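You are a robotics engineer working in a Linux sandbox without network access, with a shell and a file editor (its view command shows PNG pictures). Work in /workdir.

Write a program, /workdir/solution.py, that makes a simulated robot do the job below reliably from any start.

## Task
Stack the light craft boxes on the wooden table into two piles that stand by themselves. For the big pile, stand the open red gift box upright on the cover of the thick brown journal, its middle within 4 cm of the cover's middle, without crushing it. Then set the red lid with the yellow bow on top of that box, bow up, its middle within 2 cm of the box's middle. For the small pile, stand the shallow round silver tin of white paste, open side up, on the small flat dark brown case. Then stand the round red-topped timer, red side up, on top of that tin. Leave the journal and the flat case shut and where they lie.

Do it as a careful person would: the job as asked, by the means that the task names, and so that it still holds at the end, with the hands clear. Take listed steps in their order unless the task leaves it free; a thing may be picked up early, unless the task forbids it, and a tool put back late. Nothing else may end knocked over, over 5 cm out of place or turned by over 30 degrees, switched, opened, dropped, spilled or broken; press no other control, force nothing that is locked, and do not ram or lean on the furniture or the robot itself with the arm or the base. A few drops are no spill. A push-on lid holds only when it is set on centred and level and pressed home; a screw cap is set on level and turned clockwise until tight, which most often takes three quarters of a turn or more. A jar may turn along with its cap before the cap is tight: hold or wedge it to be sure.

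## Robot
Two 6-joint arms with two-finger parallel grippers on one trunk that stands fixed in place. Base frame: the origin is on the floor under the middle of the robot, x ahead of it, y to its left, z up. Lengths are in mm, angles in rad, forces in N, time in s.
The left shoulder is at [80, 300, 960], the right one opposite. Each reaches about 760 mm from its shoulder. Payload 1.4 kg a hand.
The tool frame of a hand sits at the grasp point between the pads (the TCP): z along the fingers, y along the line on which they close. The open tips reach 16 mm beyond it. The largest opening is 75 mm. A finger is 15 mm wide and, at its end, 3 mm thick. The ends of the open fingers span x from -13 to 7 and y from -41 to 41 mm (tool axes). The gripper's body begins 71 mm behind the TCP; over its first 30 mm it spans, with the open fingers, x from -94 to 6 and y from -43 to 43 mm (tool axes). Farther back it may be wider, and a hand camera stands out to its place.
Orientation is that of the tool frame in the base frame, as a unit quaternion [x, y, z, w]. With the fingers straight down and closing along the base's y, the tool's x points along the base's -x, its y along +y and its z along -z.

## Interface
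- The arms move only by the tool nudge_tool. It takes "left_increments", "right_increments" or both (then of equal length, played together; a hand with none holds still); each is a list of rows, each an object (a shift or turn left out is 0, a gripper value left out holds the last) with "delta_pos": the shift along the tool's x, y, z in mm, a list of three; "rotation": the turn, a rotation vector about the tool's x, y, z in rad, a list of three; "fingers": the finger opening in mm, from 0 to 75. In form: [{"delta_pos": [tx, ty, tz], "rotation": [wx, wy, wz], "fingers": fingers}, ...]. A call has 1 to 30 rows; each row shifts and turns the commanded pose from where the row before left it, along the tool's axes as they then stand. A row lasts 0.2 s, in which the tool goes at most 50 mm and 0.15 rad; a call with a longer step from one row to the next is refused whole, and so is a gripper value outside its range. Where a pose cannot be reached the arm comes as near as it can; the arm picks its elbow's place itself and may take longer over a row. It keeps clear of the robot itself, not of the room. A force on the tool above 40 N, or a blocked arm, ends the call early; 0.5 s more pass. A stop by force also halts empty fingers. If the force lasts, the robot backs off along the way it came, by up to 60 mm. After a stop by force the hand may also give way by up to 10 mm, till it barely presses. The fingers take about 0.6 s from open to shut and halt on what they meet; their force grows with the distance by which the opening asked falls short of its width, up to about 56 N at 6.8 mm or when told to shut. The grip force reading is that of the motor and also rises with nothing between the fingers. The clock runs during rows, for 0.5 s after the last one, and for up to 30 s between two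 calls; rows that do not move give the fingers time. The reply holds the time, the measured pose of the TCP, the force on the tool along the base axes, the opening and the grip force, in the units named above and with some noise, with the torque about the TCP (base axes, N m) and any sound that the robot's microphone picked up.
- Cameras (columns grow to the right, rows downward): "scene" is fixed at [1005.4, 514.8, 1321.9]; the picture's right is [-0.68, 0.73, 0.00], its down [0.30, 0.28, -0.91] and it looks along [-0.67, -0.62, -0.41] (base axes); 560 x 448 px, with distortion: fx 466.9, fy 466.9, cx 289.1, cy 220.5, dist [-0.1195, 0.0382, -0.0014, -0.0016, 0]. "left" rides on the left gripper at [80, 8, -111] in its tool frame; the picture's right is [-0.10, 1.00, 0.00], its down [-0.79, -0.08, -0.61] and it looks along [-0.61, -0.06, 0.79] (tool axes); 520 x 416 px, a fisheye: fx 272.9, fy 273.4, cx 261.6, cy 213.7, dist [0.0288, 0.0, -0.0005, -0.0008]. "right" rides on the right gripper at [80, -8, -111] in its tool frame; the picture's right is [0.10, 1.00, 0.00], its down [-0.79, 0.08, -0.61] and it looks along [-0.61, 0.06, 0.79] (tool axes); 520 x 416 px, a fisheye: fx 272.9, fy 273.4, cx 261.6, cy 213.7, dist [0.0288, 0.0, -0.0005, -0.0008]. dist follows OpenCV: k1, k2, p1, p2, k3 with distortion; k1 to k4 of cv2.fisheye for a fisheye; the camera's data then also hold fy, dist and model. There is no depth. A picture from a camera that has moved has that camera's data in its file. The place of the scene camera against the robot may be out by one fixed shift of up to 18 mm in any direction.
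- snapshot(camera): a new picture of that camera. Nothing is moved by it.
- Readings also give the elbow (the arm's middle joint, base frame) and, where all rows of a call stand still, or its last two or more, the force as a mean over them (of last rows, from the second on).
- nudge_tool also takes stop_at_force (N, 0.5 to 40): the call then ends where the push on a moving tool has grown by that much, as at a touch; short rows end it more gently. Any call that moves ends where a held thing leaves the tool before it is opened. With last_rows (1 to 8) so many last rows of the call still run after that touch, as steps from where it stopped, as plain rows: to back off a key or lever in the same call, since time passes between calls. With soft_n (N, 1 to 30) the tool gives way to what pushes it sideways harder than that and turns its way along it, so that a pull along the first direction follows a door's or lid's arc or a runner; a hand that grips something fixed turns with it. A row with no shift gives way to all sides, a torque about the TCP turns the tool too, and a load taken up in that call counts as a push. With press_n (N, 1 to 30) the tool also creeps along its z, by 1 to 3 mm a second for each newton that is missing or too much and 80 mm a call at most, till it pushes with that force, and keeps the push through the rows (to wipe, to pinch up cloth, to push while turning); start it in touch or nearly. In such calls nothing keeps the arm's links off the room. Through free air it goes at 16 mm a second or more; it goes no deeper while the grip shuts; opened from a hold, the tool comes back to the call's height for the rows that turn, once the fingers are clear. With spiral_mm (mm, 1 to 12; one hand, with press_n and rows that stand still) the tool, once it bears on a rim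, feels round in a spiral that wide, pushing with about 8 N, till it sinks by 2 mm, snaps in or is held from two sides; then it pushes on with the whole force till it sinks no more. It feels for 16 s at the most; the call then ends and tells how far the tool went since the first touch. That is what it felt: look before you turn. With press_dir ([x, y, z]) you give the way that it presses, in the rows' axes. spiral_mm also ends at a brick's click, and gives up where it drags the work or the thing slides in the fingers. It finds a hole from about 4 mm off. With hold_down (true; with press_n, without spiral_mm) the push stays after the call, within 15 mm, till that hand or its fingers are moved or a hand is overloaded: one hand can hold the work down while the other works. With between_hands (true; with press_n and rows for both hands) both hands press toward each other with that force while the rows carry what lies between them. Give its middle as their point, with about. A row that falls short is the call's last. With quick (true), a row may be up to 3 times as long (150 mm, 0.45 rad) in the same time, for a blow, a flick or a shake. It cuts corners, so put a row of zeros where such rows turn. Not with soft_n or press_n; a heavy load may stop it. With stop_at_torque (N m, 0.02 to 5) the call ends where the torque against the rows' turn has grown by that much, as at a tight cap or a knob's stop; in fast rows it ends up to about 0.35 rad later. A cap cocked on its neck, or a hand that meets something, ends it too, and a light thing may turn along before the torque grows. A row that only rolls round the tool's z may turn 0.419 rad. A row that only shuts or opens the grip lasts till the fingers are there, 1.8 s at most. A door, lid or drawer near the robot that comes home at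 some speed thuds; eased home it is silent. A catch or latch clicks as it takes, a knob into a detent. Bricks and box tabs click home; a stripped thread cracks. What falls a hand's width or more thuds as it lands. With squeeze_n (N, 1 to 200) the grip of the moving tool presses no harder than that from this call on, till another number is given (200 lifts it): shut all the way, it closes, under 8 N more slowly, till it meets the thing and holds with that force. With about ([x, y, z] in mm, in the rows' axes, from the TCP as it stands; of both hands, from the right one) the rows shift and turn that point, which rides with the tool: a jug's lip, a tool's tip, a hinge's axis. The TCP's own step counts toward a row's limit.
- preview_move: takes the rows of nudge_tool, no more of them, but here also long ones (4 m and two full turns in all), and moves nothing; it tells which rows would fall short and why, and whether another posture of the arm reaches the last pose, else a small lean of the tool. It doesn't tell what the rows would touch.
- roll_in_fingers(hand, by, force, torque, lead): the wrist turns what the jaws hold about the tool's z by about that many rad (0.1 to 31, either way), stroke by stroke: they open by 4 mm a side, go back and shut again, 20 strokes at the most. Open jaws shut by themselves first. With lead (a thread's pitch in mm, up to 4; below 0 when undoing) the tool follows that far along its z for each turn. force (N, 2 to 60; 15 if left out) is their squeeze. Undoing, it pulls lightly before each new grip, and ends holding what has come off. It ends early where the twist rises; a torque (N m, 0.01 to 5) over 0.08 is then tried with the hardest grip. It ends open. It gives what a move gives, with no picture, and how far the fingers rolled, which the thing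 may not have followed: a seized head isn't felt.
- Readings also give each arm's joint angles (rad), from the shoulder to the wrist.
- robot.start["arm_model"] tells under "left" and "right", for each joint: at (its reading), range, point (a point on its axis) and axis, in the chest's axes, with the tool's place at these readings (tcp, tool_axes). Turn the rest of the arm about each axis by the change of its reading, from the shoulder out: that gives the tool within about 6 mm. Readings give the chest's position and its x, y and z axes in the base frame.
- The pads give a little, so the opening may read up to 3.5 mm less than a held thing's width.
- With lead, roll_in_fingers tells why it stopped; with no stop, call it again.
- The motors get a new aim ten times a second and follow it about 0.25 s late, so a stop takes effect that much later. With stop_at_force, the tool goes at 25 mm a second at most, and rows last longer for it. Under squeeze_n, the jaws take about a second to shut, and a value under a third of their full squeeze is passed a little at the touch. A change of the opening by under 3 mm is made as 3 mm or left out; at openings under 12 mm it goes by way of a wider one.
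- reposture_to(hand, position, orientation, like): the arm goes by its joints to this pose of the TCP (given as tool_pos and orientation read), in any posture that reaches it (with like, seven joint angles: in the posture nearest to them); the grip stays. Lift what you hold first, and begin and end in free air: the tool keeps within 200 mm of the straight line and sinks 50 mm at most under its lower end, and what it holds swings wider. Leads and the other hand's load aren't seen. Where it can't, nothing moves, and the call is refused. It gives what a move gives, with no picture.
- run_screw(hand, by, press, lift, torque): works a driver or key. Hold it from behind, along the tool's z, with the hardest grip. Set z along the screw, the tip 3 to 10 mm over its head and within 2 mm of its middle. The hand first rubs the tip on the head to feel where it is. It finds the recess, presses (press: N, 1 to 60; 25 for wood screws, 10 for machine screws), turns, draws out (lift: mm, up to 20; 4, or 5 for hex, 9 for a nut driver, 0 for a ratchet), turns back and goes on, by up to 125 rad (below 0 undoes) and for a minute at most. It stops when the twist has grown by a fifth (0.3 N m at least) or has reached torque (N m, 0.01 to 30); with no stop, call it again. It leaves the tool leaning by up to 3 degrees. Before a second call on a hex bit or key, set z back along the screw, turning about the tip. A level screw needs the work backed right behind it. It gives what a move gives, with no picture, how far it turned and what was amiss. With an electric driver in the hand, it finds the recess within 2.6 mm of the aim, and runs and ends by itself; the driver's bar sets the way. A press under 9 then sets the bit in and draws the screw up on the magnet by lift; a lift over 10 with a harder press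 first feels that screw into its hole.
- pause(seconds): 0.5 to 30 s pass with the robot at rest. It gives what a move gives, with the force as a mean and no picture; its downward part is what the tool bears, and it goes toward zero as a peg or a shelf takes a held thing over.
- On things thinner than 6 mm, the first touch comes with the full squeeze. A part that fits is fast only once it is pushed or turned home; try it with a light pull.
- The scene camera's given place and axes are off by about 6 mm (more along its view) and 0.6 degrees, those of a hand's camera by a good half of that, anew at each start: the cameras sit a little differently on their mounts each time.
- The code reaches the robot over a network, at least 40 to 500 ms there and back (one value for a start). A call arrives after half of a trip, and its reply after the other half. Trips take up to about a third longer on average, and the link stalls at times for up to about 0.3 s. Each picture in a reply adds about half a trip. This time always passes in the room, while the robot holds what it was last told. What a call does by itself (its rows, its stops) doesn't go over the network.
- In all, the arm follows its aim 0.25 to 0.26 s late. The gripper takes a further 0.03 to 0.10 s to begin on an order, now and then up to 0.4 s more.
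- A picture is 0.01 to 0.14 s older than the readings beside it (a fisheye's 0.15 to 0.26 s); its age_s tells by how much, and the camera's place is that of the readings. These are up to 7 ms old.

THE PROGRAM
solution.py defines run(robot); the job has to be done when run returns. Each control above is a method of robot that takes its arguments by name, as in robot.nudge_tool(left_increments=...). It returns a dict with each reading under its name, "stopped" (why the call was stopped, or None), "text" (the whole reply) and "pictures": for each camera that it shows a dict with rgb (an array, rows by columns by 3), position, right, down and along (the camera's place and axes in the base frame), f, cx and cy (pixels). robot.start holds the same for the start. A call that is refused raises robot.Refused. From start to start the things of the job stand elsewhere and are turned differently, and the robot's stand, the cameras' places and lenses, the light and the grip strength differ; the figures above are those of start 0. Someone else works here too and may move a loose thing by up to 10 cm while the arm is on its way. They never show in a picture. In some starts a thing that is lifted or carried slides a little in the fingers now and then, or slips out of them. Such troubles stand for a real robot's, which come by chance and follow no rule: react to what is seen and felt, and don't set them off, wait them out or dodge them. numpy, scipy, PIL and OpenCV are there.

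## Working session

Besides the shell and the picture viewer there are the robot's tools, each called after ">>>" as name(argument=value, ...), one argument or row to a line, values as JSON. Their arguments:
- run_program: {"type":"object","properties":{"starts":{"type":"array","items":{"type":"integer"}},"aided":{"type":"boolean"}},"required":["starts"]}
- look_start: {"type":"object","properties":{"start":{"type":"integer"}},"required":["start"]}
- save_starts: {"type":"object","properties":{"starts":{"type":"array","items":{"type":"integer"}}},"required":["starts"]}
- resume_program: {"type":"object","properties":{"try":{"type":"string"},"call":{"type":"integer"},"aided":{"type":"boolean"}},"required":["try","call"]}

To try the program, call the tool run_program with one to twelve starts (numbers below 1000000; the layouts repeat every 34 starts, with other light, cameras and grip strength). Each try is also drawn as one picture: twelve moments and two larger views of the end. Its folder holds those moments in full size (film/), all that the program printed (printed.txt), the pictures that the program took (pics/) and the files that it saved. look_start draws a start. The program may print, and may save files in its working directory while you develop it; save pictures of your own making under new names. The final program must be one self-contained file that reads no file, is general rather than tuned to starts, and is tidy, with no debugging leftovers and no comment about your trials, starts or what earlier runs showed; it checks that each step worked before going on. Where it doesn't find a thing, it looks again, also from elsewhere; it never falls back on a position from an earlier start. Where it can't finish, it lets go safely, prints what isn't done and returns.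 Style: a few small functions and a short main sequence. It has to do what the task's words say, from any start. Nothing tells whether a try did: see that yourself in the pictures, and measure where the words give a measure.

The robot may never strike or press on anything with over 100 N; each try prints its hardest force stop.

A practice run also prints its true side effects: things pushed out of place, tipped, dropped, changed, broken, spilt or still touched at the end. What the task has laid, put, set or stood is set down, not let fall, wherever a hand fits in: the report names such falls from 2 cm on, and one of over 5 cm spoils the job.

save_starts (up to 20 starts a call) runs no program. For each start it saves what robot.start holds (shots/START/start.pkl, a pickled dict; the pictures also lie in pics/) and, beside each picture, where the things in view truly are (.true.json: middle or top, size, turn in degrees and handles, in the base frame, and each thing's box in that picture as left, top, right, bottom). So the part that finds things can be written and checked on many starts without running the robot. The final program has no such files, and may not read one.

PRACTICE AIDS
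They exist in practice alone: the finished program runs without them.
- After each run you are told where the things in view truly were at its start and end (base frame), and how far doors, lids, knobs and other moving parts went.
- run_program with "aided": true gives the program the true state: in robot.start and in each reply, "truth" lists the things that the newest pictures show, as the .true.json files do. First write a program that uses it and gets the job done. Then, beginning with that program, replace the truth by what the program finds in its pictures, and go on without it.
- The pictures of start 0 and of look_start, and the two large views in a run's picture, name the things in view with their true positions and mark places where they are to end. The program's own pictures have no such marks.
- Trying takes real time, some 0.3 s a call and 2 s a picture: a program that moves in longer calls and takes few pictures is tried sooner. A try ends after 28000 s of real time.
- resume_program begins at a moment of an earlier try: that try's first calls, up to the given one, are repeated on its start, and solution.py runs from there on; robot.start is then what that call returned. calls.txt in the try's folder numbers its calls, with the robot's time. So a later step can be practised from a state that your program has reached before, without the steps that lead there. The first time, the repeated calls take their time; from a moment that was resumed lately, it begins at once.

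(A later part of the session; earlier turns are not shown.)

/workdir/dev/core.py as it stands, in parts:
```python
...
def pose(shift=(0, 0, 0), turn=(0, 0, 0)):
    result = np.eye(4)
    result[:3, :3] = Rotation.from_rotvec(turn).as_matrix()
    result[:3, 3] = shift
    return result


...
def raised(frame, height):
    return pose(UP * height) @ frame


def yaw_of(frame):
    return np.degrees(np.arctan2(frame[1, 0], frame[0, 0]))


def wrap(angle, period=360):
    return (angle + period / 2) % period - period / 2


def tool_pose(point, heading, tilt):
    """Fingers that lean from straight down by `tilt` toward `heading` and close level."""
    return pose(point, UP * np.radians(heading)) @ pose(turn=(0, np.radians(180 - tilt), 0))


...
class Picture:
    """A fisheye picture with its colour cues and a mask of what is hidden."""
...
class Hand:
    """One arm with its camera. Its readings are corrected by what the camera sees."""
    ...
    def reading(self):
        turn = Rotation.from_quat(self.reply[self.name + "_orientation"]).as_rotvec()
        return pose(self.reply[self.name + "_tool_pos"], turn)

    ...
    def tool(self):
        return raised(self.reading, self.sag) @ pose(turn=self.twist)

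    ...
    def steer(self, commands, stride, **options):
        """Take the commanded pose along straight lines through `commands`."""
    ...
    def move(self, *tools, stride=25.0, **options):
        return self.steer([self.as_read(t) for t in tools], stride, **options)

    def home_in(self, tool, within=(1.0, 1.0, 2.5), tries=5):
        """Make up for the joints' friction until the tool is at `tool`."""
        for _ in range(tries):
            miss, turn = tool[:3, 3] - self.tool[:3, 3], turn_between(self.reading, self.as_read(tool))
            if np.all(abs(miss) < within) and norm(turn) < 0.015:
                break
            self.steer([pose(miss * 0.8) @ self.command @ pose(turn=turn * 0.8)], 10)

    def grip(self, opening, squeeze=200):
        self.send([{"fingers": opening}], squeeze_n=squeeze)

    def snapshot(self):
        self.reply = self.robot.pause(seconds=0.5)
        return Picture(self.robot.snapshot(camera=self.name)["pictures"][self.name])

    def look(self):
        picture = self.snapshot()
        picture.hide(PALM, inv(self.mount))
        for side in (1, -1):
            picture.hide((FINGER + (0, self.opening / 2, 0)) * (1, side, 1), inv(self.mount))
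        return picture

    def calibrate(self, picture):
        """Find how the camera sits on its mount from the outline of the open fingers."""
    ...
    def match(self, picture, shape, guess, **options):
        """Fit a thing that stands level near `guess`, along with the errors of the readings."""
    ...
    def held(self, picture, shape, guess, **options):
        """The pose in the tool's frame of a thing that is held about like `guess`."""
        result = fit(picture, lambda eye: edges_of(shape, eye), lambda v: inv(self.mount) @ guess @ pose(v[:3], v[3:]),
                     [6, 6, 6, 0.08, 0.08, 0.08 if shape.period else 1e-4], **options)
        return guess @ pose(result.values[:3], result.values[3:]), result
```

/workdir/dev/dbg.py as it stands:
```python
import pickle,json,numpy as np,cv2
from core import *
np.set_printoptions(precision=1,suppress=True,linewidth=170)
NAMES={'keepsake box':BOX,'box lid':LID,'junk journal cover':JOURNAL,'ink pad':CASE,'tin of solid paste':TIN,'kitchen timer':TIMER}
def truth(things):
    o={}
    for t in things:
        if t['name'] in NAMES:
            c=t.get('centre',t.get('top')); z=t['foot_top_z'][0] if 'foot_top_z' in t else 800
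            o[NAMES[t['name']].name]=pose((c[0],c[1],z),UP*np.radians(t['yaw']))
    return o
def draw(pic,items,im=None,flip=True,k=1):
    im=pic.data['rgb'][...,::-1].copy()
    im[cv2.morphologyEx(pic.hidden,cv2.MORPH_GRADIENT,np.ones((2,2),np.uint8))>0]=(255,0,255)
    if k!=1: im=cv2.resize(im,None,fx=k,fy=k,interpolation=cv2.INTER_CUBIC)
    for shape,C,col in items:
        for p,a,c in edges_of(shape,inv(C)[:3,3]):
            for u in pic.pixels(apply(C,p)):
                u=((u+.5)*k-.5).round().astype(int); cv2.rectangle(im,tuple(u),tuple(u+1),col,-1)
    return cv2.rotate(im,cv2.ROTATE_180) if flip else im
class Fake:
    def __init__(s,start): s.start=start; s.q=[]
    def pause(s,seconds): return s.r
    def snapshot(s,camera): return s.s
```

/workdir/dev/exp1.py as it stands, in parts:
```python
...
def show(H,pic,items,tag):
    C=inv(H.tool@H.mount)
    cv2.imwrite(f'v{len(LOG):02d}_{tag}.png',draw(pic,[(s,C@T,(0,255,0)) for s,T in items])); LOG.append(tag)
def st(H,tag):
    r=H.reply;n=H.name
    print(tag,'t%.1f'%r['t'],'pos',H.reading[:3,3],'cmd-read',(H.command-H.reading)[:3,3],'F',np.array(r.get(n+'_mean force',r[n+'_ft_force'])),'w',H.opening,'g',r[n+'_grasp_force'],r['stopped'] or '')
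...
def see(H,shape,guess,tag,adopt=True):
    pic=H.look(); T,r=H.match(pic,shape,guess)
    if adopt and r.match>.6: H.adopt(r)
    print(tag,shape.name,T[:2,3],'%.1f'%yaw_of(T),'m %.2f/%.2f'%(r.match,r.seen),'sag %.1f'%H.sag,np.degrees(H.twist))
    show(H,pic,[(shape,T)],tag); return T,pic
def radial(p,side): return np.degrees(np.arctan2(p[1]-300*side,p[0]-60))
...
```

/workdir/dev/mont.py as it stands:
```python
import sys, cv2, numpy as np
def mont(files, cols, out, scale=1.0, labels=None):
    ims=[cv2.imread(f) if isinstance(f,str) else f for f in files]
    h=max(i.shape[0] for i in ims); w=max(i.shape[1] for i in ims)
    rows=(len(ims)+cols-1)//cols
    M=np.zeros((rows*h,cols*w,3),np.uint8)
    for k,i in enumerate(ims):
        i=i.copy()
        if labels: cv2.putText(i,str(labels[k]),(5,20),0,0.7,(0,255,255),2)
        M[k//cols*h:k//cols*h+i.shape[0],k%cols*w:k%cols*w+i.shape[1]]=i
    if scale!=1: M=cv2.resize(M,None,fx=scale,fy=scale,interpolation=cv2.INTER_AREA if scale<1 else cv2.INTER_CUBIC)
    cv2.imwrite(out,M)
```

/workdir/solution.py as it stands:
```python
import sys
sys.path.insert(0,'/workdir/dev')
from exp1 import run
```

>>> run_program(
  starts=[0],
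  aided=true,
)

```text
start 0: the program ran to its end; ended at 60 s after 46 calls; force stops 0; side effects: none; picture: runs/007_start0/film.png
truly, at the start (base frame, mm): keepsake box middle [468.0, -333.0, 848.0], turned 32.0 degrees; junk journal cover top [665.0, -157.0, 837.0], turned 178.0 degrees; box lid middle [432.0, -123.0, 826.0], turned -96.0 degrees; tin of solid paste middle [428.0, 52.0, 812.0], turned -35.0 degrees; ink pad middle [565.0, 32.0, 807.0], turned 117.0 degrees; kitchen timer middle [469.0, 231.0, 817.0], turned -61.0 degrees; dial middle [469.0, 231.0, 848.0], turned to 0.0 degrees (shut 0.0, open 355.0); ink pad lid middle [565.0, 32.0, 814.0], turned to -0.0 degrees (shut 0.0, open 180.0); wooden clapper middle [498.0, 630.0, 821.0], turned -90.0 degrees
truly, at the end (base frame, mm): keepsake box middle [644.0, -149.0, 886.0], turned 12.0 degrees; junk journal cover top [665.0, -157.0, 837.0], turned 178.0 degrees; box lid middle [432.0, -123.0, 826.0], turned -96.0 degrees; tin of solid paste middle [428.0, 52.0, 812.0], turned -35.0 degrees; ink pad middle [565.0, 32.0, 807.0], turned 117.0 degrees; kitchen timer middle [469.0, 231.0, 817.0], turned -61.0 degrees; journal cover middle [665.0, -157.0, 836.0], turned to -0.0 degrees (shut 0.0, open 115.0); junk journal middle [662.0, -157.0, 817.0], turned 178.0 degrees; ink pad lid middle [565.0, 32.0, 814.0], turned to -0.0 degrees (shut 0.0, open 180.0); dial middle [469.0, 231.0, 848.0], turned to 0.0 degrees (shut 0.0, open 355.0); trigger middle [860.0, -307.0, 950.0], turned to -0.0 degrees (shut 0.0, open 17.0); filling cup middle [710.0, -383.0, 847.0], turned 90.0 degrees; water sprayer middle [867.0, -326.0, 897.0], turned -70.0 degrees; filler flap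 middle [790.0, 288.0, 914.0], turned to 0.0 degrees (shut 0.0, open 125.0); spray button middle [793.0, 300.0, 943.0], slid to -0.0 (shut 0.0, open 5.0); wooden clapper middle [498.0, 630.0, 821.0], turned -90.0 degrees
truly, parts that move: dial turns from 0 (shut) to 355 (open) degrees: 0 at the start, 0 to 0 on the way, 0 at the end; ink pad lid turns from 0 (shut) to 180 (open) degrees: -0 at the start, -0 to -0 on the way, -0 at the end; journal cover turns from 0 (shut) to 115 (open) degrees: -0 at the start, -0 to -0 on the way, -0 at the end; trigger turns from 0 (shut) to 17 (open) degrees: -0 at the start, -0 to -0 on the way, -0 at the end; filler flap turns from 0 (shut) to 125 (open) degrees: 0 at the start, 0 to 0 on the way, 0 at the end; spray button slides from 0 (shut) to 5 (open) mm: -0 at the start, -0 to -0 on the way, -0 at the end; steam dial turns from 0 (shut) to 120 (open) degrees: 0 at the start, 0 to 0 on the way, 0 at the end
survey box [ 473.2 -326.7] 34.5 m 0.69/0.99 sag -0.4 [ 1.   0.8 -0.2]
J [ 661.8 -143.9] 1.0
hover box [ 477.2 -328.7] 33.5 m 0.52/0.64 sag -0.4 [ 1.   0.8 -0.2]
above t12.3 pos [ 433.8 -280.3  915.2] cmd-read [-1.  -0.7 -3.4] F [ 0.9 -1.1  1.8] w 75.0 g 0.0 
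near box [ 475.6 -328.2] 33.0 m 1.00/0.35 sag -4.4 [-0.6  0.7  2.3]
at t16.2 pos [ 431.6 -279.2  893.2] cmd-read [-0.2 -0.1 -2.6] F [-0.2 -1.5  2.6] w 75.0 g 0.1 
grip t21.6 pos [ 431.9 -278.6  891.5] cmd-read [-0.5 -0.7 -0.9] F [-0.7 -0.1  1. ] w 2.5 g 55.3 
grip t23.4 pos [ 431.9 -278.9  891.5] cmd-read [-0.5 -0.4 -0.9] F [-0.4 -0.3  1.1] w 2.8 g 8.8 
   T keepsake box [467.0, -332.0, 849.0] 31.0 tilt 0 [800.0, 897.0]
lift t26.3 pos [ 429.8 -278.8 1004.3] cmd-read [ 2.3 -0.8  9.1] F [ 1.5  0.  -3.5] w 2.8 g 9.0 
   T keepsake box [462.0, -332.0, 960.0] 31.0 tilt 2 [909.0, 1011.0]
held [-3.3  2.1  2.2] [-0.2 -0.7  0. ] 0.9487179487179487 0.34513274336283184
over t31.7 pos [ 618.2  -89.3 1019.3] cmd-read [3.2 1.5 1.1] F [ 1.7 -1.6 -0.2] w 2.8 g 9.2 
   T keepsake box [634.0, -153.0, 977.0] 13.0 tilt 1 [927.0, 1027.0]
low t36.6 pos [620.5 -88.4 948.6] cmd-read [3.2 1.4 0.6] F [0.2 0.3 0.7] w 2.8 g 8.7 
   T keepsake box [636.0, -152.0, 907.0] 13.0 tilt 1 [857.0, 956.0]
down t39.5 pos [621.3 -87.7 945.4] cmd-read [ 2.4  0.7 -2.2] F [ 0.2 -0.2  1.1] w 2.8 g 9.1 
down t41.9 pos [620.8 -87.5 937.8] cmd-read [ 2.9  0.5 -0.6] F [-1.1 -0.9  1.2] w 2.8 g 9.0 
down t44.4 pos [621.3 -87.4 932.4] cmd-read [ 2.4  0.4 -1.2] F [ 0.4 -0.6  1.2] w 2.8 g 8.6 
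down t46.9 pos [622.  -87.3 929.1] cmd-read [ 1.7  0.3 -3.9] F [ 0.  -0.3  1.4] w 2.8 g 8.8 
down t49.4 pos [623.9 -86.9 928.9] cmd-read [-0.2 -0.1 -9.7] F [ 0.1 -0.1  2.8] w 2.8 g 8.4 
down t51.9 pos [626.4 -86.1 927.9] cmd-read [ -2.7  -0.9 -14.7] F [-1.2 -0.6  2.8] w 2.8 g 8.8 
down t54.4 pos [628.1 -84.8 927.8] cmd-read [ -4.4  -2.2 -20.6] F [-1.8 -1.2  3.5] w 2.8 g 8.6 
   T keepsake box [644.0, -148.0, 887.0] 12.0 tilt 1 [837.0, 936.0]
open t56.1 pos [627.1 -85.6 924.5] cmd-read [ -3.4  -1.4 -17.3] F [-1.1 -0.5  2.6] w 49.8 g 0.1 
   T keepsake box [644.0, -149.0, 886.0] 12.0 tilt 0 [837.0, 934.0]
up t58.5 pos [621.  -87.9 977.2] cmd-read [ 0.4  0.1 13.2] F [-1.3 -1.  -3.9] w 49.8 g 0.1 
   T keepsake box [644.0, -149.0, 886.0] 12.0 tilt 0 [837.0, 934.0]
```

```bash
cd /workdir/dev; python -c "
from mont import mont;import glob
f=sorted(glob.glob('../runs/007_start0/v*.png'));mont(f+['../runs/007_start0/film/'+sorted(__import__('os').listdir('../runs/007_start0/film'))[-1]],3,'m.png',labels=[x[-12:] for x in f]+['end'])"; ls ../runs/007_start0/film; cat ../runs/007_start0/calls.txt | cut -c1-150 | head -30
```

```text
00_0s.png
01_8s.png
02_22s.png
03_24s.png
04_27s.png
05_34s.png
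06_37s.png
07_48s.png
08_54s.png
09_55s.png
10_59s.png
11_60s.png
1 3.3 s nudge_tool
2 4.6 s pause
3 4.9 s snapshot
4 8.4 s nudge_tool
5 9.7 s pause
6 10.0 s snapshot
7 11.3 s nudge_tool
8 12.3 s nudge_tool
9 13.6 s pause
10 13.9 s snapshot
11 15.2 s nudge_tool
12 16.2 s nudge_tool
13 21.6 s nudge_tool
14 23.4 s pause
15 23.6 s snapshot
16 26.3 s nudge_tool
17 26.6 s snapshot
18 28.1 s pause
19 28.4 s snapshot
20 31.7 s nudge_tool
21 33.0 s pause
22 33.3 s snapshot
23 33.7 s snapshot
24 35.6 s nudge_tool
25 36.6 s nudge_tool
26 36.9 s snapshot
27 38.2 s nudge_tool
28 39.5 s pause
29 40.6 s nudge_tool
30 41.9 s pause
```

View /workdir/dev/m.png

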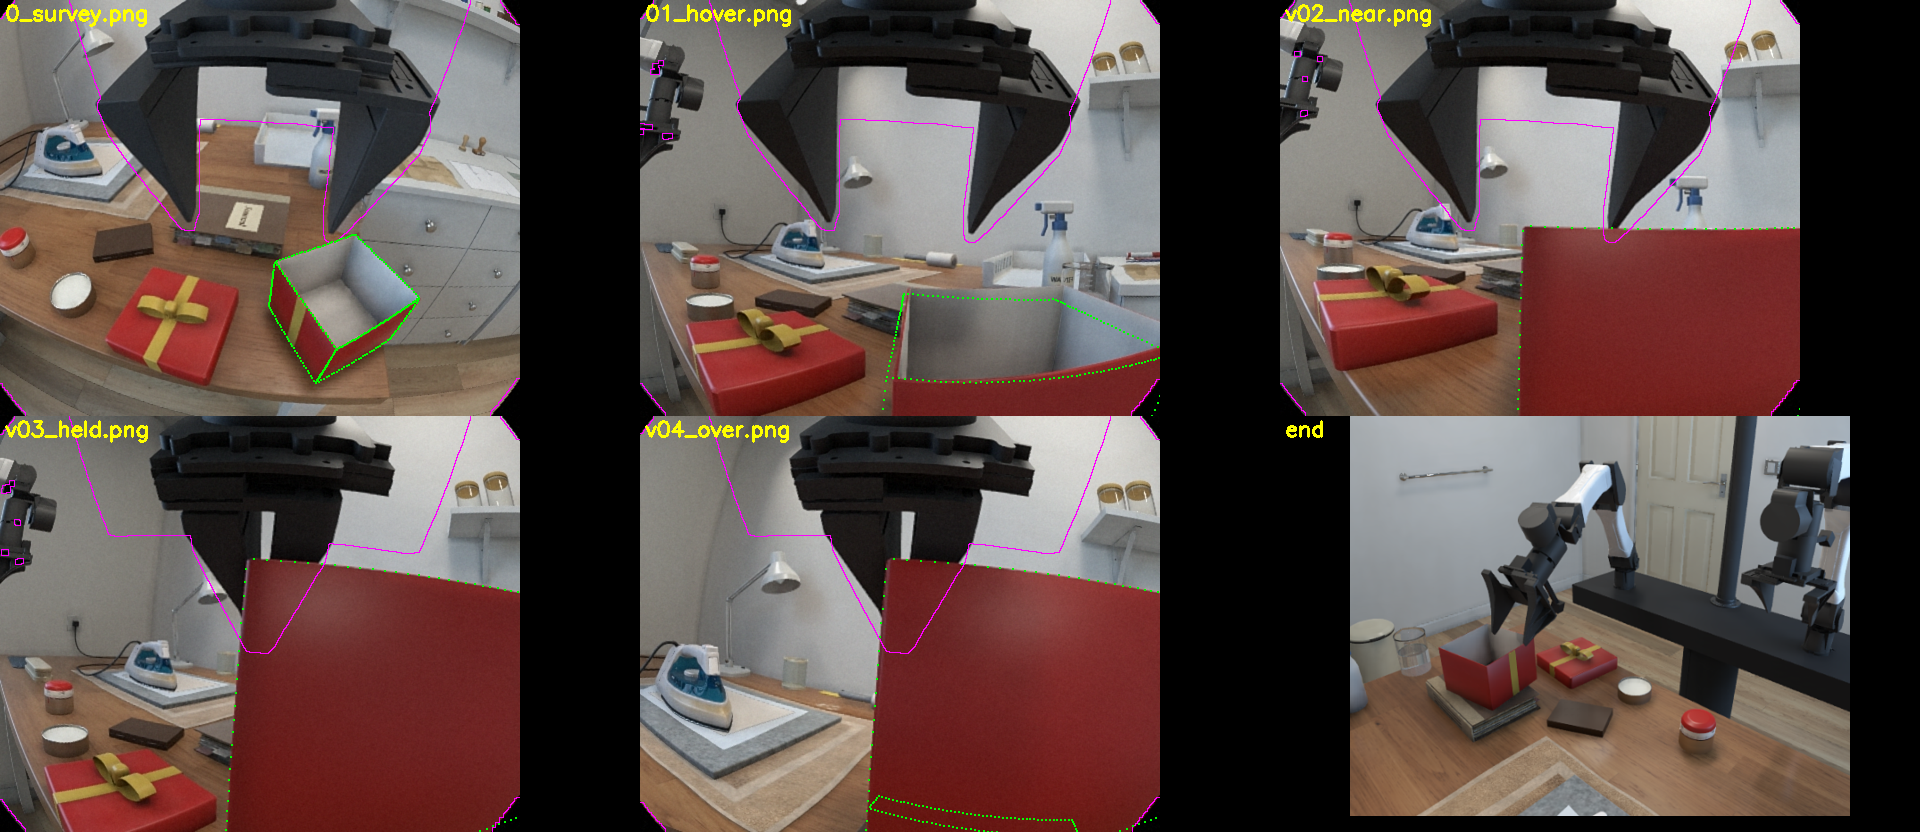

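```bash
cd /workdir/dev; cat > lay.py <<'E'
from dbg import *
import glob
def layout(s):
    o={}
    for f in glob.glob(f'/workdir/shots/{s}/pics/*.true.json'): o.update(truth(json.load(open(f))['things']))
    return o
def rad(p,side): return np.hypot(p[0]-60,p[1]-300*side),np.degrees(np.arctan2(p[1]-300*side,p[0]-60))
if __name__=='__main__':
  for s in range(34):
    o=layout(s); t='%2d'%s
    for n,side,per,off in(('box',-1,90,0),('lid',-1,180,8),('journal',-1,0,0),('tin',1,0,0),('case',1,0,0),('timer',1,0,0)):
        if n not in o: t+=f' {n} -'; continue
        r,a=rad(o[n][:3,3],side); t+=' | %s r%3d a%3d'%(n,r,a)+(' d%3d'%wrap(yaw_of(o[n])+off-a,per) if per else '')
    print(t)
E
python lay.py
```

```text
 0 | box r409 a -4 d 36 | lid r411 a 25 d 66 | journal r621 a 13 | tin r443 a-33 | case r571 a-27 | timer r414 a -9
 1 | box r521 a -4 d  7 | lid r449 a 24 d-55 | journal r700 a 13 | tin r465 a-33 | case r526 a -9 | timer r368 a-11
 2 | box r378 a -3 d-21 | lid r485 a 24 d-13 | journal r661 a 13 | tin r411 a-32 | case r530 a-26 | timer r385 a  1
 3 | box r491 a -4 d 43 | lid r448 a 36 d-28 | journal r667 a 16 | tin r364 a-23 | case r507 a-18 | timer r423 a -3
 4 | box r514 a-10 d 11 | lid r449 a 13 d 41 | journal r709 a 12 | tin r459 a-35 | case r561 a-28 | timer r407 a-19
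 5 | box r379 a -9 d 29 | lid r389 a 23 d-21 | journal r662 a  8 | tin r441 a-29 | case r591 a-32 | timer r446 a -7
 6 | box r403 a -3 d-37 | lid r405 a 27 d-19 | journal r674 a 13 | tin r421 a-31 | case r540 a-18 | timer r345 a -3
 7 | box r435 a  2 d 15 | lid r456 a 37 d 60 | journal r614 a 20 | tin r399 a-27 | case r492 a -3 | timer r460 a  8
 8 | box r383 a -5 d 30 | lid r470 a 28 d -5 | journal r693 a 12 | tin r424 a-32 | case r497 a-24 | timer r428 a-11
 9 | box r405 a  2 d  1 | lid r507 a 22 d-15 | journal r692 a 13 | tin r514 a-32 | case r577 a-11 | timer r474 a  9
10 | box r449 a  5 d -8 | lid r419 a 41 d 56 | journal r612 a 22 | tin r356 a-30 | case r425 a -6 | timer r375 a 16
11 | box r419 a  4 d 17 | lid r414 a 31 d-21 | journal r638 a  9 | tin r417 a-33 | case r570 a-26 | timer r442 a-11
12 | box r517 a -1 d-11 | lid r422 a 24 d 52 | journal r663 a 16 | tin r377 a-17 | case r572 a-26 | timer r341 a  1
13 | box r460 a -7 d -3 | lid r400 a 22 d 76 | journal r684 a 10 | tin r482 a-39 | case r594 a-32 | timer r466 a-20
14 | box r378 a -8 d-42 | lid r407 a 21 d 21 | journal r658 a  8 | tin r425 a-32 | case r553 a-22 | timer r496 a -7
15 | box r522 a  0 d -2 | lid r466 a 25 d 69 | journal r689 a 16 | tin r395 a-32 | case r547 a-23 | timer r502 a -5
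16 | box r433 a -4 d 25 | lid r519 a 22 d-49 | journal r708 a 10 | tin r419 a-17 | case r568 a-20 | timer r508 a -3
17 | box r331 a  6 d-18 | lid r384 a 35 d-18 | journal r595 a 14 | tin r368 a-35 | case r478 a-29 | timer r425 a -6
18 | box r470 a -2 d 10 | lid r444 a 25 d-15 | journal r723 a 14 | tin r449 a-29 | case r567 a-20 | timer r524 a -5
19 | box r406 a  6 d -6 | lid r388 a 35 d 57 | journal r632 a 15 | tin r347 a-32 | case r522 a-27 | timer r363 a  2
20 | box r373 a -7 d 11 | lid r396 a 17 d-16 | journal r622 a 17 | tin r459 a-39 | case r560 a-21 | timer r434 a-10
21 | box r413 a  0 d -4 | lid r437 a 26 d-21 | journal r665 a 14 | tin r412 a-34 | case r540 a-16 | timer r380 a-10
22 | box r420 a -6 d  5 | lid r422 a 31 d 64 | journal r634 a 16 | tin r393 a-29 | case r526 a-25 | timer r466 a-16
23 | box r390 a  3 d 20 | lid r383 a 38 d-27 | journal r719 a 20 | tin r385 a-34 | case r473 a-20 | timer r318 a-16
24 | box r496 a  0 d -4 | lid r459 a 25 d-74 | journal r741 a 13 | tin r442 a-31 | case r563 a-23 | timer r458 a  0
25 | box r363 a 10 d -6 | lid r465 a 31 d 63 | journal r724 a 18 | tin r396 a-18 | case r511 a-21 | timer r503 a -8
26 | box r434 a -8 d-11 | lid r392 a 17 d 70 | journal r665 a  9 | tin r479 a-37 | case r499 a-11 | timer r410 a-26
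27 | box r436 a  0 d -1 | lid r479 a 28 d 45 | journal r760 a 18 | tin r398 a-12 | case r570 a-20 | timer r562 a -7
28 | box r361 a 10 d-10 | lid r529 a 35 d 32 | journal r713 a 23 | tin r399 a-18 | case r515 a-11 | timer r434 a  5
29 | box r392 a  0 d-19 | lid r434 a 27 d 76 | journal r667 a 13 | tin r456 a-34 | case r570 a-28 | timer r490 a-14
30 | box r358 a -8 d 13 | lid r417 a 19 d -1 | journal r706 a 11 | tin r439 a-37 | case r555 a-24 | timer r438 a -1
31 | box r453 a  0 d-28 | lid r482 a 21 d 79 | journal r658 a  9 | tin r447 a-34 | case r548 a-14 | timer r338 a-10
32 | box r452 a  8 d 43 | lid r508 a 31 d 54 | journal r700 a 14 | tin r442 a-16 | case r565 a-14 | timer r381 a -2
33 | box r472 a -6 d -3 | lid r476 a 17 d 26 | journal r684 a 12 | tin r474 a-36 | case r571 a-25 | timer r439 a-15
```

```bash
cd /workdir/dev; cat > exp2.py <<'E'
from exp1 import *
from lay import layout
def T(robot,name):
    for cam in('scene','left','right'):
        for t in robot.snapshot(camera=cam)['truth']:
            if t['name']==name: return t
def run(robot):
    R=Hand(robot,'right'); R.calibrate(Picture(robot.start['pictures']['right']))
    O=layout(8)
    R.move(raised(R.tool,max(0,1030-R.tool[2,3])),tool_pose((375,-230,1060),5,20))
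    lid,pic=see(R,LID,O['lid'],'survey')
    if abs(wrap(yaw_of(lid)-30))>90: lid=lid@pose(turn=UP*np.pi)
    bow=lid@pose(turn=UP*np.radians(8))
    hold=tool_pose((0,0,47),0,15)
    R.move(raised(bow@hold,70)); lid,pic=see(R,LID,lid,'hover'); bow=lid@pose(turn=UP*np.radians(8))
    for x,z,h in((0,50,0),(0,58,0),(0,66,0),(-15,50,0),(-30,50,0),(-42,50,0),(0,50,45),(0,62,90)):
        g=bow@tool_pose((x,0,z),h,15)
        if h: R.move(raised(R.tool,30),raised(g,30))
        R.move(g,stride=10); R.home_in(g,(1,1,1.5)); 
        p=R.look(); show(R,p,[(LID,lid)],'at')
        R.grip(0,6); st(R,f'{x},{z},{h} dz %.1f'%(R.tool-g)[2,3]); t=T(robot,'box lid'); print('   ',t['centre'],t['yaw'],t['tilt'])
        R.grip(75)
E
sed -i 's/exp1/exp2/' ../solution.py
```

```text
(no output)
```

>>> run_program(
  starts=[8],
  aided=true,
)

```text
start 8: the program ran to its end; ended at 99 s after 76 calls; force stops 0; side effects: none; picture: runs/008_start8/film.png
truly, at the start (base frame, mm): keepsake box middle [442.0, -335.0, 848.0], turned -65.0 degrees; junk journal cover top [736.0, -145.0, 837.0], turned 88.0 degrees; box lid middle [473.0, -75.0, 826.0], turned 15.0 degrees; tin of solid paste middle [416.0, 69.0, 812.0], turned 168.0 degrees; ink pad middle [514.0, 97.0, 807.0], turned -89.0 degrees; kitchen timer middle [480.0, 214.0, 817.0], turned 154.0 degrees; dial middle [480.0, 214.0, 848.0], turned to 0.0 degrees (shut 0.0, open 355.0); ink pad lid middle [514.0, 97.0, 814.0], turned to -0.0 degrees (shut 0.0, open 180.0); wooden clapper middle [498.0, 630.0, 821.0], turned -90.0 degrees
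truly, at the end (base frame, mm): keepsake box middle [442.0, -335.0, 848.0], turned -65.0 degrees; junk journal cover top [736.0, -145.0, 837.0], turned 88.0 degrees; box lid middle [478.0, -66.0, 826.0], turned 37.0 degrees; tin of solid paste middle [416.0, 69.0, 812.0], turned 168.0 degrees; ink pad middle [514.0, 97.0, 807.0], turned -89.0 degrees; kitchen timer middle [480.0, 214.0, 817.0], turned 154.0 degrees; ink pad lid middle [514.0, 97.0, 814.0], turned to -0.0 degrees (shut 0.0, open 180.0); dial middle [480.0, 214.0, 848.0], turned to 0.0 degrees (shut 0.0, open 355.0); journal cover middle [736.0, -145.0, 836.0], turned to -0.0 degrees (shut 0.0, open 115.0); junk journal middle [736.0, -142.0, 817.0], turned 88.0 degrees; filling cup middle [710.0, -379.0, 847.0], turned 90.0 degrees; wooden clapper middle [498.0, 630.0, 821.0], turned -90.0 degrees
truly, parts that move: dial turns from 0 (shut) to 355 (open) degrees: 0 at the start, 0 to 0 on the way, 0 at the end; ink pad lid turns from 0 (shut) to 180 (open) degrees: -0 at the start, -0 to -0 on the way, -0 at the end; journal cover turns from 0 (shut) to 115 (open) degrees: -0 at the start, -0 to -0 on the way, -0 at the end; trigger turns from 0 (shut) to 17 (open) degrees: -0 at the start, -0 to -0 on the way, -0 at the end
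survey lid [477.2 -78.3] 14.2 m 0.86/1.00 sag 4.2 [-0.9 -0.6  0.2]
hover lid [473.6 -73.7] 14.2 m 0.85/0.86 sag -0.3 [-0.9 -0.8  0.2]
0,50,0 dz -1.8 t17.2 pos [471.8 -73.4 848.5] cmd-read [-1.5  0.8 -3.4] F [-1.4 -1.   0.3] w 17.8 g 7.4 
    [473.0, -75.0, 826.0] 15.0 0
0,58,0 dz -0.2 t27.5 pos [473.2 -74.6 858.1] cmd-read [1.3 1.9 6.5] F [ 2.   1.2 -1. ] w 15.9 g 5.1 
    [474.0, -75.0, 826.0] 22.0 0
0,66,0 dz 1.0 t38.2 pos [472.6 -74.4 867.3] cmd-read [0.8 2.2 5.4] F [ 1.3  0.6 -0.7] w 15.2 g 9.2 
    [474.0, -75.0, 826.0] 23.0 0
-15,50,0 dz 1.3 t49.4 pos [459.5 -78.7 851.6] cmd-read [-0.5  1.5  4.7] F [ 1.7  0.7 -0.6] w 16.3 g 6.8 
    [474.0, -75.0, 826.0] 17.0 0
-30,50,0 dz -0.5 t58.8 pos [445.5 -85.9 849.8] cmd-read [-1.6  1.5  5.4] F [ 3.7  1.9 -0.6] w 17.8 g 4.6 
    [473.0, -75.0, 826.0] 16.0 0
-42,50,0 dz -0.2 t69.4 pos [432.1 -90.6 850.1] cmd-read [-0.4  2.1  4.7] F [ 2.5  1.  -0.8] w 17.8 g 6.6 
    [473.0, -75.0, 826.0] 15.0 0
0,50,45 dz -1.3 t81.1 pos [473.9 -74.1 849. ] cmd-read [-1.8 -1.  -4.2] F [-1.2 -0.3  0.9] w 21.5 g 8.6 
    [477.0, -66.0, 826.0] 37.0 0
0,62,90 dz 2.3 t97.1 pos [469.4 -75.  864.6] cmd-read [  0.2   1.4 -13.2] F [1.9 0.9 5.4] w 46.2 g 5.2 
    [480.0, -65.0, 826.0] 37.0 0
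```

```bash
cd /workdir/dev; python -c "
from mont import mont;import glob
f=sorted(glob.glob('../runs/008_start8/v*.png'));mont([f[i] for i in(1,2,3,6)],2,'m.png',scale=1.3)"
```

```text
(no output)
```

View /workdir/dev/m.png

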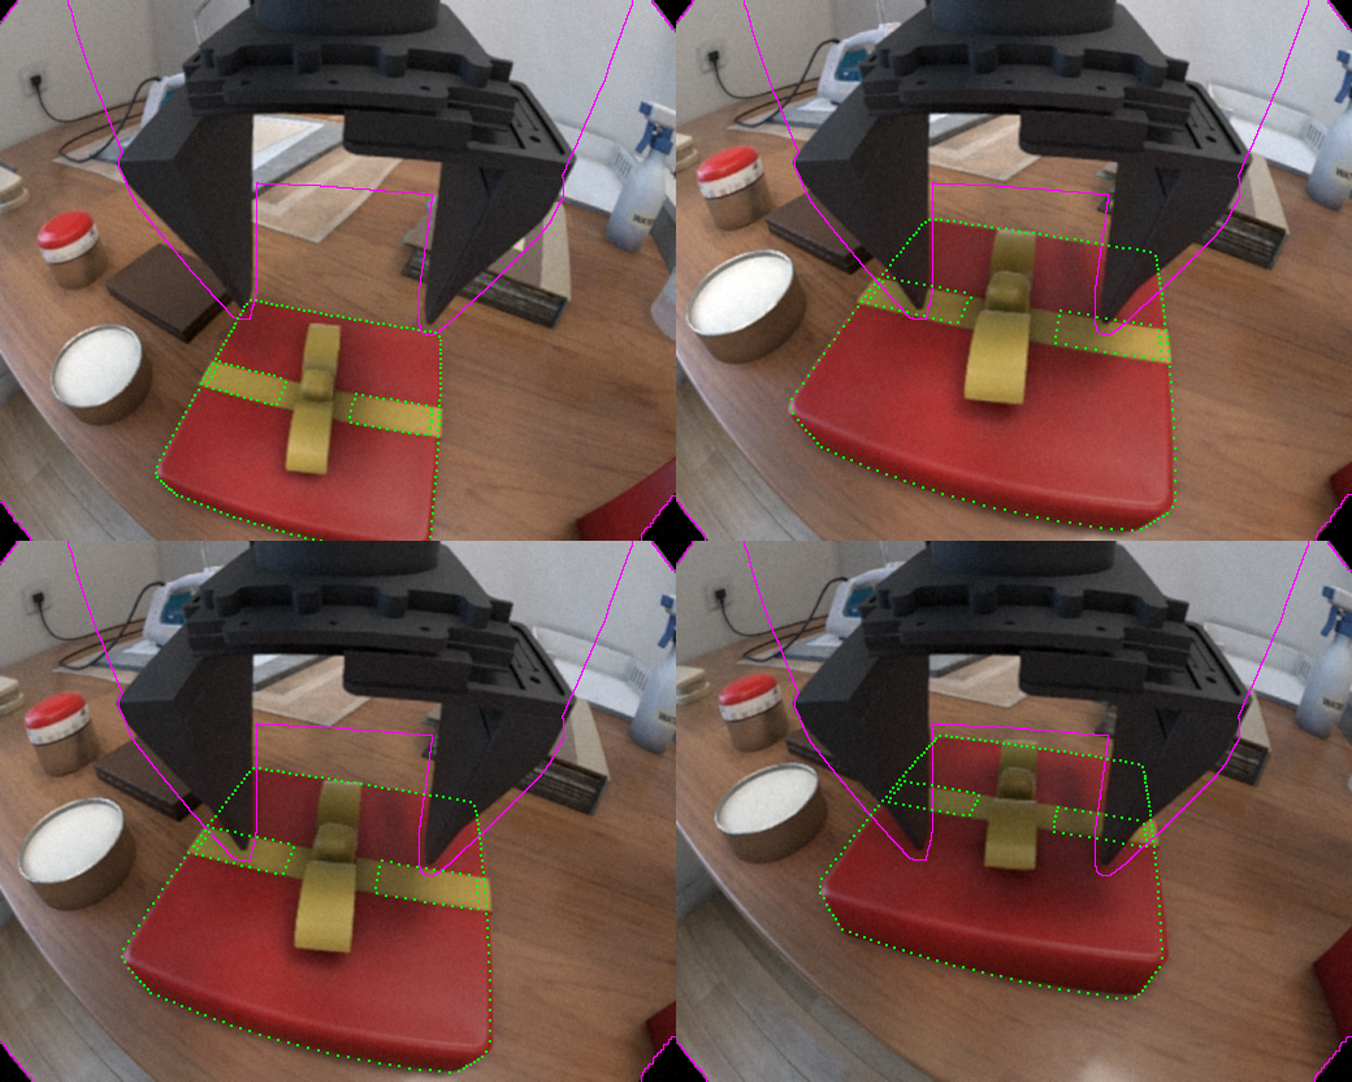

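```bash
cd /workdir/dev; cat > exp3.py <<'E'
from exp1 import *
from lay import layout
def T(robot,name):
    for cam in('scene','left','right'):
        for t in robot.snapshot(camera=cam)['truth']:
            if t['name']==name: return t
def P(robot,name):
    t=T(robot,name); print('   T',name,t['centre'],t['yaw'],'tilt',t['tilt'],t['foot_top_z']); return t
def run(robot):
    R=Hand(robot,'right'); R.calibrate(Picture(robot.start['pictures']['right']))
    L=Hand(robot,'left'); L.calibrate(Picture(robot.start['pictures']['left']))
    O=layout(8); tilt=60
    R.move(raised(R.tool,max(0,1030-R.tool[2,3])),tool_pose((375,-230,1060),5,20))
    box,pic=see(R,BOX,O['box'],'survey'); J,r=R.match(pic,JOURNAL,O['journal']); print('J',J[:2,3],r.match)
    lid,r=R.match(pic,LID,O['lid'])
    h=radial(box[:3,3],-1); h+=wrap(yaw_of(box)-h,90)
    box=pose(box[:3,3],UP*np.radians(h))
    hold=tool_pose((-15,64,89),0,tilt)
    R.move(raised(box@hold,150),raised(box@hold,100)@pose((0,0,0)))
    box,pic=see(R,BOX,box,'hover')
    R.move(raised(box@hold,25),box@hold,stride=15); R.home_in(box@hold); st(R,'at')
    R.grip(14,8); st(R,'grip'); R.grip(1.5,8); st(R,'grip'); R.reply=robot.pause(seconds=1); st(R,'grip')
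    R.move(raised(box@hold,120),stride=15); st(R,'lift'); P(robot,'keepsake box')
    goal=pose(J[:3,3]+UP*37,UP*np.radians(radial(J[:3,3],-1)-6))@pose((-10,0,0))
    R.move(raised(goal@hold,90)); st(R,'over')
    R.move(raised(goal@hold,15),stride=15); R.home_in(raised(goal@hold,15)); st(R,'low'); P(robot,'keepsake box')
    for k in range(9):
        z=R.reading[2,3]; R.steer([raised(R.command,-5)],6); st(R,'down')
        if (R.command-R.reading)[2,3]<-9: break
    R.grip(50); st(R,'open'); 
    R.move(raised(goal@hold,60),stride=15); R.grip(75); P(robot,'keepsake box')
    R.move(raised(goal,210)@tool_pose((-100,0,0),0,45)); box,pic=see(R,BOX,goal,'placed')
    if abs(wrap(yaw_of(lid)-30))>90: lid=lid@pose(turn=UP*np.pi)
    hold=pose(turn=UP*np.radians(8))@tool_pose((-10,0,48),0,tilt)
    R.move(raised(lid@hold,170),raised(lid@hold,80)); lid,pic=see(R,LID,lid,'lidhover')
    R.move(raised(lid@hold,25)); lid,pic=see(R,LID,lid,'lidnear')
    R.move(lid@hold,stride=10); R.home_in(lid@hold,(1,1,1.5)); st(R,'at'); lid,pic=see(R,LID,lid,'lidat')
    R.grip(0,15); st(R,'grip'); P(robot,'box lid'); inhand=inv(R.tool)@lid
    R.move(raised(lid@hold,170),stride=15); P(robot,'box lid')
    pic=R.look(); g,r=R.held(pic,LID,inhand); print('held',r.values[:3],np.degrees(r.values[3:]),r.match,r.seen); show(R,pic,[(LID,R.tool@g)],'held')
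    L.move(raised(L.tool,max(0,1030-L.tool[2,3])),tool_pose((520,150,1080),-55,45))
    top=raised(box,97)
    R.move(raised(top@hold,60)); st(R,'over'); pic=R.look(); show(R,pic,[(LID,R.tool@g),(BOX,box)],'over')
    R.move(raised(top@hold,12),stride=10); R.home_in(raised(top@hold,12)); st(R,'low'); pic=R.look(); show(R,pic,[(LID,R.tool@g),(BOX,box)],'low')
    P(robot,'box lid'); P(robot,'keepsake box')
    pic=L.look(); show(L,pic,[],'left')
    pickle.dump([{k:v for k,v in H.__dict__.items() if k!='robot'} for H in(L,R)]+[box,g],open('/workdir/dev/state.pkl','wb'))
E
sed -i 's/exp2/exp3/' ../solution.py
```

```text
(no output)
```

>>> run_program(
  starts=[8],
  aided=true,
)

```text
start 8: the program ran to its end; ended at 74 s after 63 calls; force stops 0; side effects: keepsake box lid is still touched; picture: runs/009_start8/film.png
truly, at the start (base frame, mm): keepsake box middle [442.0, -335.0, 848.0], turned -65.0 degrees; junk journal cover top [736.0, -145.0, 837.0], turned 88.0 degrees; box lid middle [473.0, -75.0, 826.0], turned 15.0 degrees; tin of solid paste middle [416.0, 69.0, 812.0], turned 168.0 degrees; ink pad middle [514.0, 97.0, 807.0], turned -89.0 degrees; kitchen timer middle [480.0, 214.0, 817.0], turned 154.0 degrees; dial middle [480.0, 214.0, 848.0], turned to 0.0 degrees (shut 0.0, open 355.0); ink pad lid middle [514.0, 97.0, 814.0], turned to -0.0 degrees (shut 0.0, open 180.0); wooden clapper middle [498.0, 630.0, 821.0], turned -90.0 degrees
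truly, at the end (base frame, mm): keepsake box middle [732.0, -155.0, 886.0], turned -83.0 degrees; box lid middle [731.0, -158.0, 971.0], turned 8.0 degrees; tin of solid paste middle [416.0, 69.0, 812.0], turned 168.0 degrees; ink pad middle [514.0, 97.0, 807.0], turned -89.0 degrees; kitchen timer middle [480.0, 214.0, 817.0], turned 154.0 degrees; journal cover middle [736.0, -145.0, 836.0], turned to -0.0 degrees (shut 0.0, open 115.0); junk journal middle [736.0, -142.0, 817.0], turned 88.0 degrees; trigger middle [860.0, -307.0, 950.0], turned to -0.0 degrees (shut 0.0, open 17.0); dial middle [480.0, 214.0, 848.0], turned to 0.0 degrees (shut 0.0, open 355.0); water sprayer middle [867.0, -326.0, 897.0], turned -70.0 degrees; filling cup middle [710.0, -379.0, 847.0], turned 90.0 degrees; ink pad lid middle [514.0, 97.0, 814.0], turned to -0.0 degrees (shut 0.0, open 180.0); spray button middle [793.0, 300.0, 943.0], slid to -0.0 (shut 0.0, open 5.0); filler flap middle [790.0, 288.0, 914.0], turned to 0.0 degrees (shut 0.0, open 125.0); steam dial middle [797.0, 319.0, 945.0], turned to 0.0 degrees (shut 0.0, open 120.0); heat dial middle [810.0, 376.0, 885.0], turned to 0.0 degrees (shut 0.0, open 270.0)
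truly, parts that move: dial turns from 0 (shut) to 355 (open) degrees: 0 at the start, 0 to 0 on the way, 0 at the end; ink pad lid turns from 0 (shut) to 180 (open) degrees: -0 at the start, -0 to -0 on the way, -0 at the end; journal cover turns from 0 (shut) to 115 (open) degrees: -0 at the start, -0 to -0 on the way, -0 at the end; trigger turns from 0 (shut) to 17 (open) degrees: -0 at the start, -0 to -0 on the way, -0 at the end; filler flap turns from 0 (shut) to 125 (open) degrees: 0 at the start, 0 to 0 on the way, 0 at the end; spray button slides from 0 (shut) to 5 (open) mm: -0 at the start, -0 to -0 on the way, -0 at the end; steam dial turns from 0 (shut) to 120 (open) degrees: 0 at the start, 0 to 0 on the way, 0 at the end; heat dial turns from 0 (shut) to 270 (open) degrees: 0 at the start, 0 to 0 on the way, 0 at the end
-0.4  0.4]
J [ 734.  -151.4] 0.7569060773480663
hover box [ 440.2 -335.4] 25.4 m 0.28/0.36 sag 3.7 [-1.3 -0.4  0.4]
at t11.2 pos [ 398.9 -283.4  884.8] cmd-read [-1.2 -0.6 -1.8] F [ 2.1 -0.4  1. ] w 75.1 g 0.2 
grip t15.6 pos [ 398.5 -284.   884.1] cmd-read [-0.8 -0.  -1.1] F [0.7 0.4 1. ] w 15.2 g 0.0 
grip t17.4 pos [ 398.5 -284.1  884.1] cmd-read [-0.8  0.1 -1.1] F [0.6 0.6 0.8] w 3.0 g 8.3 
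grip t19.0 pos [ 398.5 -284.1  884.1] cmd-read [-0.8  0.1 -1.1] F [0.6 0.4 0.9] w 3.0 g 8.6 
lift t21.3 pos [ 396.1 -283.   995.1] cmd-read [ 3.2 -1.  10.2] F [-0.5  1.4 -4.6] w 3.0 g 8.3 
   T keepsake box [438.0, -333.0, 958.0] -64.0 tilt 1 [908.0, 1009.0]
over t25.0 pos [ 696.1  -94.6 1010. ] cmd-read [5.9 4.  2.3] F [-4.4 -2.3 -1.5] w 3.0 g 8.9 
low t30.0 pos [702.7 -90.7 936.1] cmd-read [5.8 6.  0.5] F [-13.5  -6.2  -2.1] w 3.0 g 8.7 
   T keepsake box [728.0, -156.0, 896.0] -83.0 tilt 1 [846.0, 946.0]
down t30.9 pos [703.3 -90.2 935.7] cmd-read [ 5.2  5.5 -4.1] F [1.2 0.4 1.1] w 3.0 g 8.7 
down t31.6 pos [702.8 -90.6 930.2] cmd-read [ 5.7  5.9 -3.6] F [1.1 1.2 0.9] w 3.0 g 8.6 
down t32.4 pos [703.2 -90.2 926. ] cmd-read [ 5.3  5.5 -4.4] F [ 1.8 -0.3  1.5] w 3.0 g 8.2 
down t33.1 pos [704.3 -89.7 925.4] cmd-read [ 4.2  5.  -8.8] F [-2.8 -1.4  1.8] w 3.0 g 8.8 
down t33.9 pos [705.9 -89.  925.2] cmd-read [  2.6   4.3 -13.6] F [1.1 0.4 2.6] w 3.0 g 8.9 
open t35.1 pos [706.  -89.  922.2] cmd-read [  2.5   4.3 -10.6] F [1.4 0.3 1.9] w 50.3 g 0.1 
   T keepsake box [732.0, -155.0, 886.0] -83.0 tilt 0 [837.0, 934.0]
placed box [ 734.1 -157.7] 5.5 m 0.66/0.96 sag 1.1 [-0.8 -0.1 -0.2]
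lidhover lid [476.1 -76.7] 14.9 m 0.78/0.70 sag 0.6 [-0.1 -0.8 -1.3]
lidnear lid [476.1 -74.3] 13.7 m 0.79/0.89 sag 1.6 [-0.4 -0.7 -0.8]
at t49.9 pos [465.9 -78.4 846.7] cmd-read [ 4.2  6.2 -0.9] F [-3.1 -2.2  2.2] w 75.1 g 0.1 
lidat lid [475.4 -72. ] 14.2 m 0.79/0.93 sag 2.1 [-0.4 -0.8 -0.8]
grip t55.7 pos [466.3 -77.3 846.6] cmd-read [ 3.8  5.1 -0.8] F [-1.6 -1.4  1.5] w 17.0 g 11.7 
   T box lid [474.0, -77.0, 826.0] 16.0 tilt 0 [800.0, 852.0]
   T box lid [467.0, -79.0, 982.0] 16.0 tilt 2 [954.0, 1011.0]
held [ 0.4 -1.6 -2. ] [0.1 1.6 0.5] 0.668918918918919 1.0
over t66.3 pos [ 707.  -158.  1044.1] cmd-read [17.4 -2.1 -4.2] F [-0.9  0.4  2.1] w 17.0 g 11.6 
low t71.6 pos [ 723.7 -159.7  992.2] cmd-read [17.5 -2.6  0. ] F [-6.3 -1.2 -1.3] w 17.0 g 11.9 
   T box lid [731.0, -158.0, 971.0] 8.0 tilt 0 [945.0, 998.0]
   T keepsake box [732.0, -155.0, 886.0] -83.0 tilt 0 [837.0, 934.0]
```

```bash
cd /workdir/dev; cat > sh.py <<'E'
import sys,glob,os
from mont import mont
d=sorted(glob.glob('/workdir/runs/'+sys.argv[1]+'*'))[-1]
f=sorted(glob.glob(d+'/v*.png'))
if len(sys.argv)>2 and sys.argv[2]!='all': f=[x for x in f if any(k in os.path.basename(x) for k in sys.argv[2].split(','))]
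cols=int(sys.argv[3]) if len(sys.argv)>3 else 3
mont(f,cols,'/workdir/dev/m.png',scale=float(sys.argv[4]) if len(sys.argv)>4 else 1,labels=[os.path.basename(x)[:-4] for x in f])
E
python sh.py 009 v01,v02,v03,v04,v05,v06,v07,v08,v09; tail -2 ../runs/009*/calls.txt
```

```text
62 74.2 s pause
63 74.3 s snapshot
```

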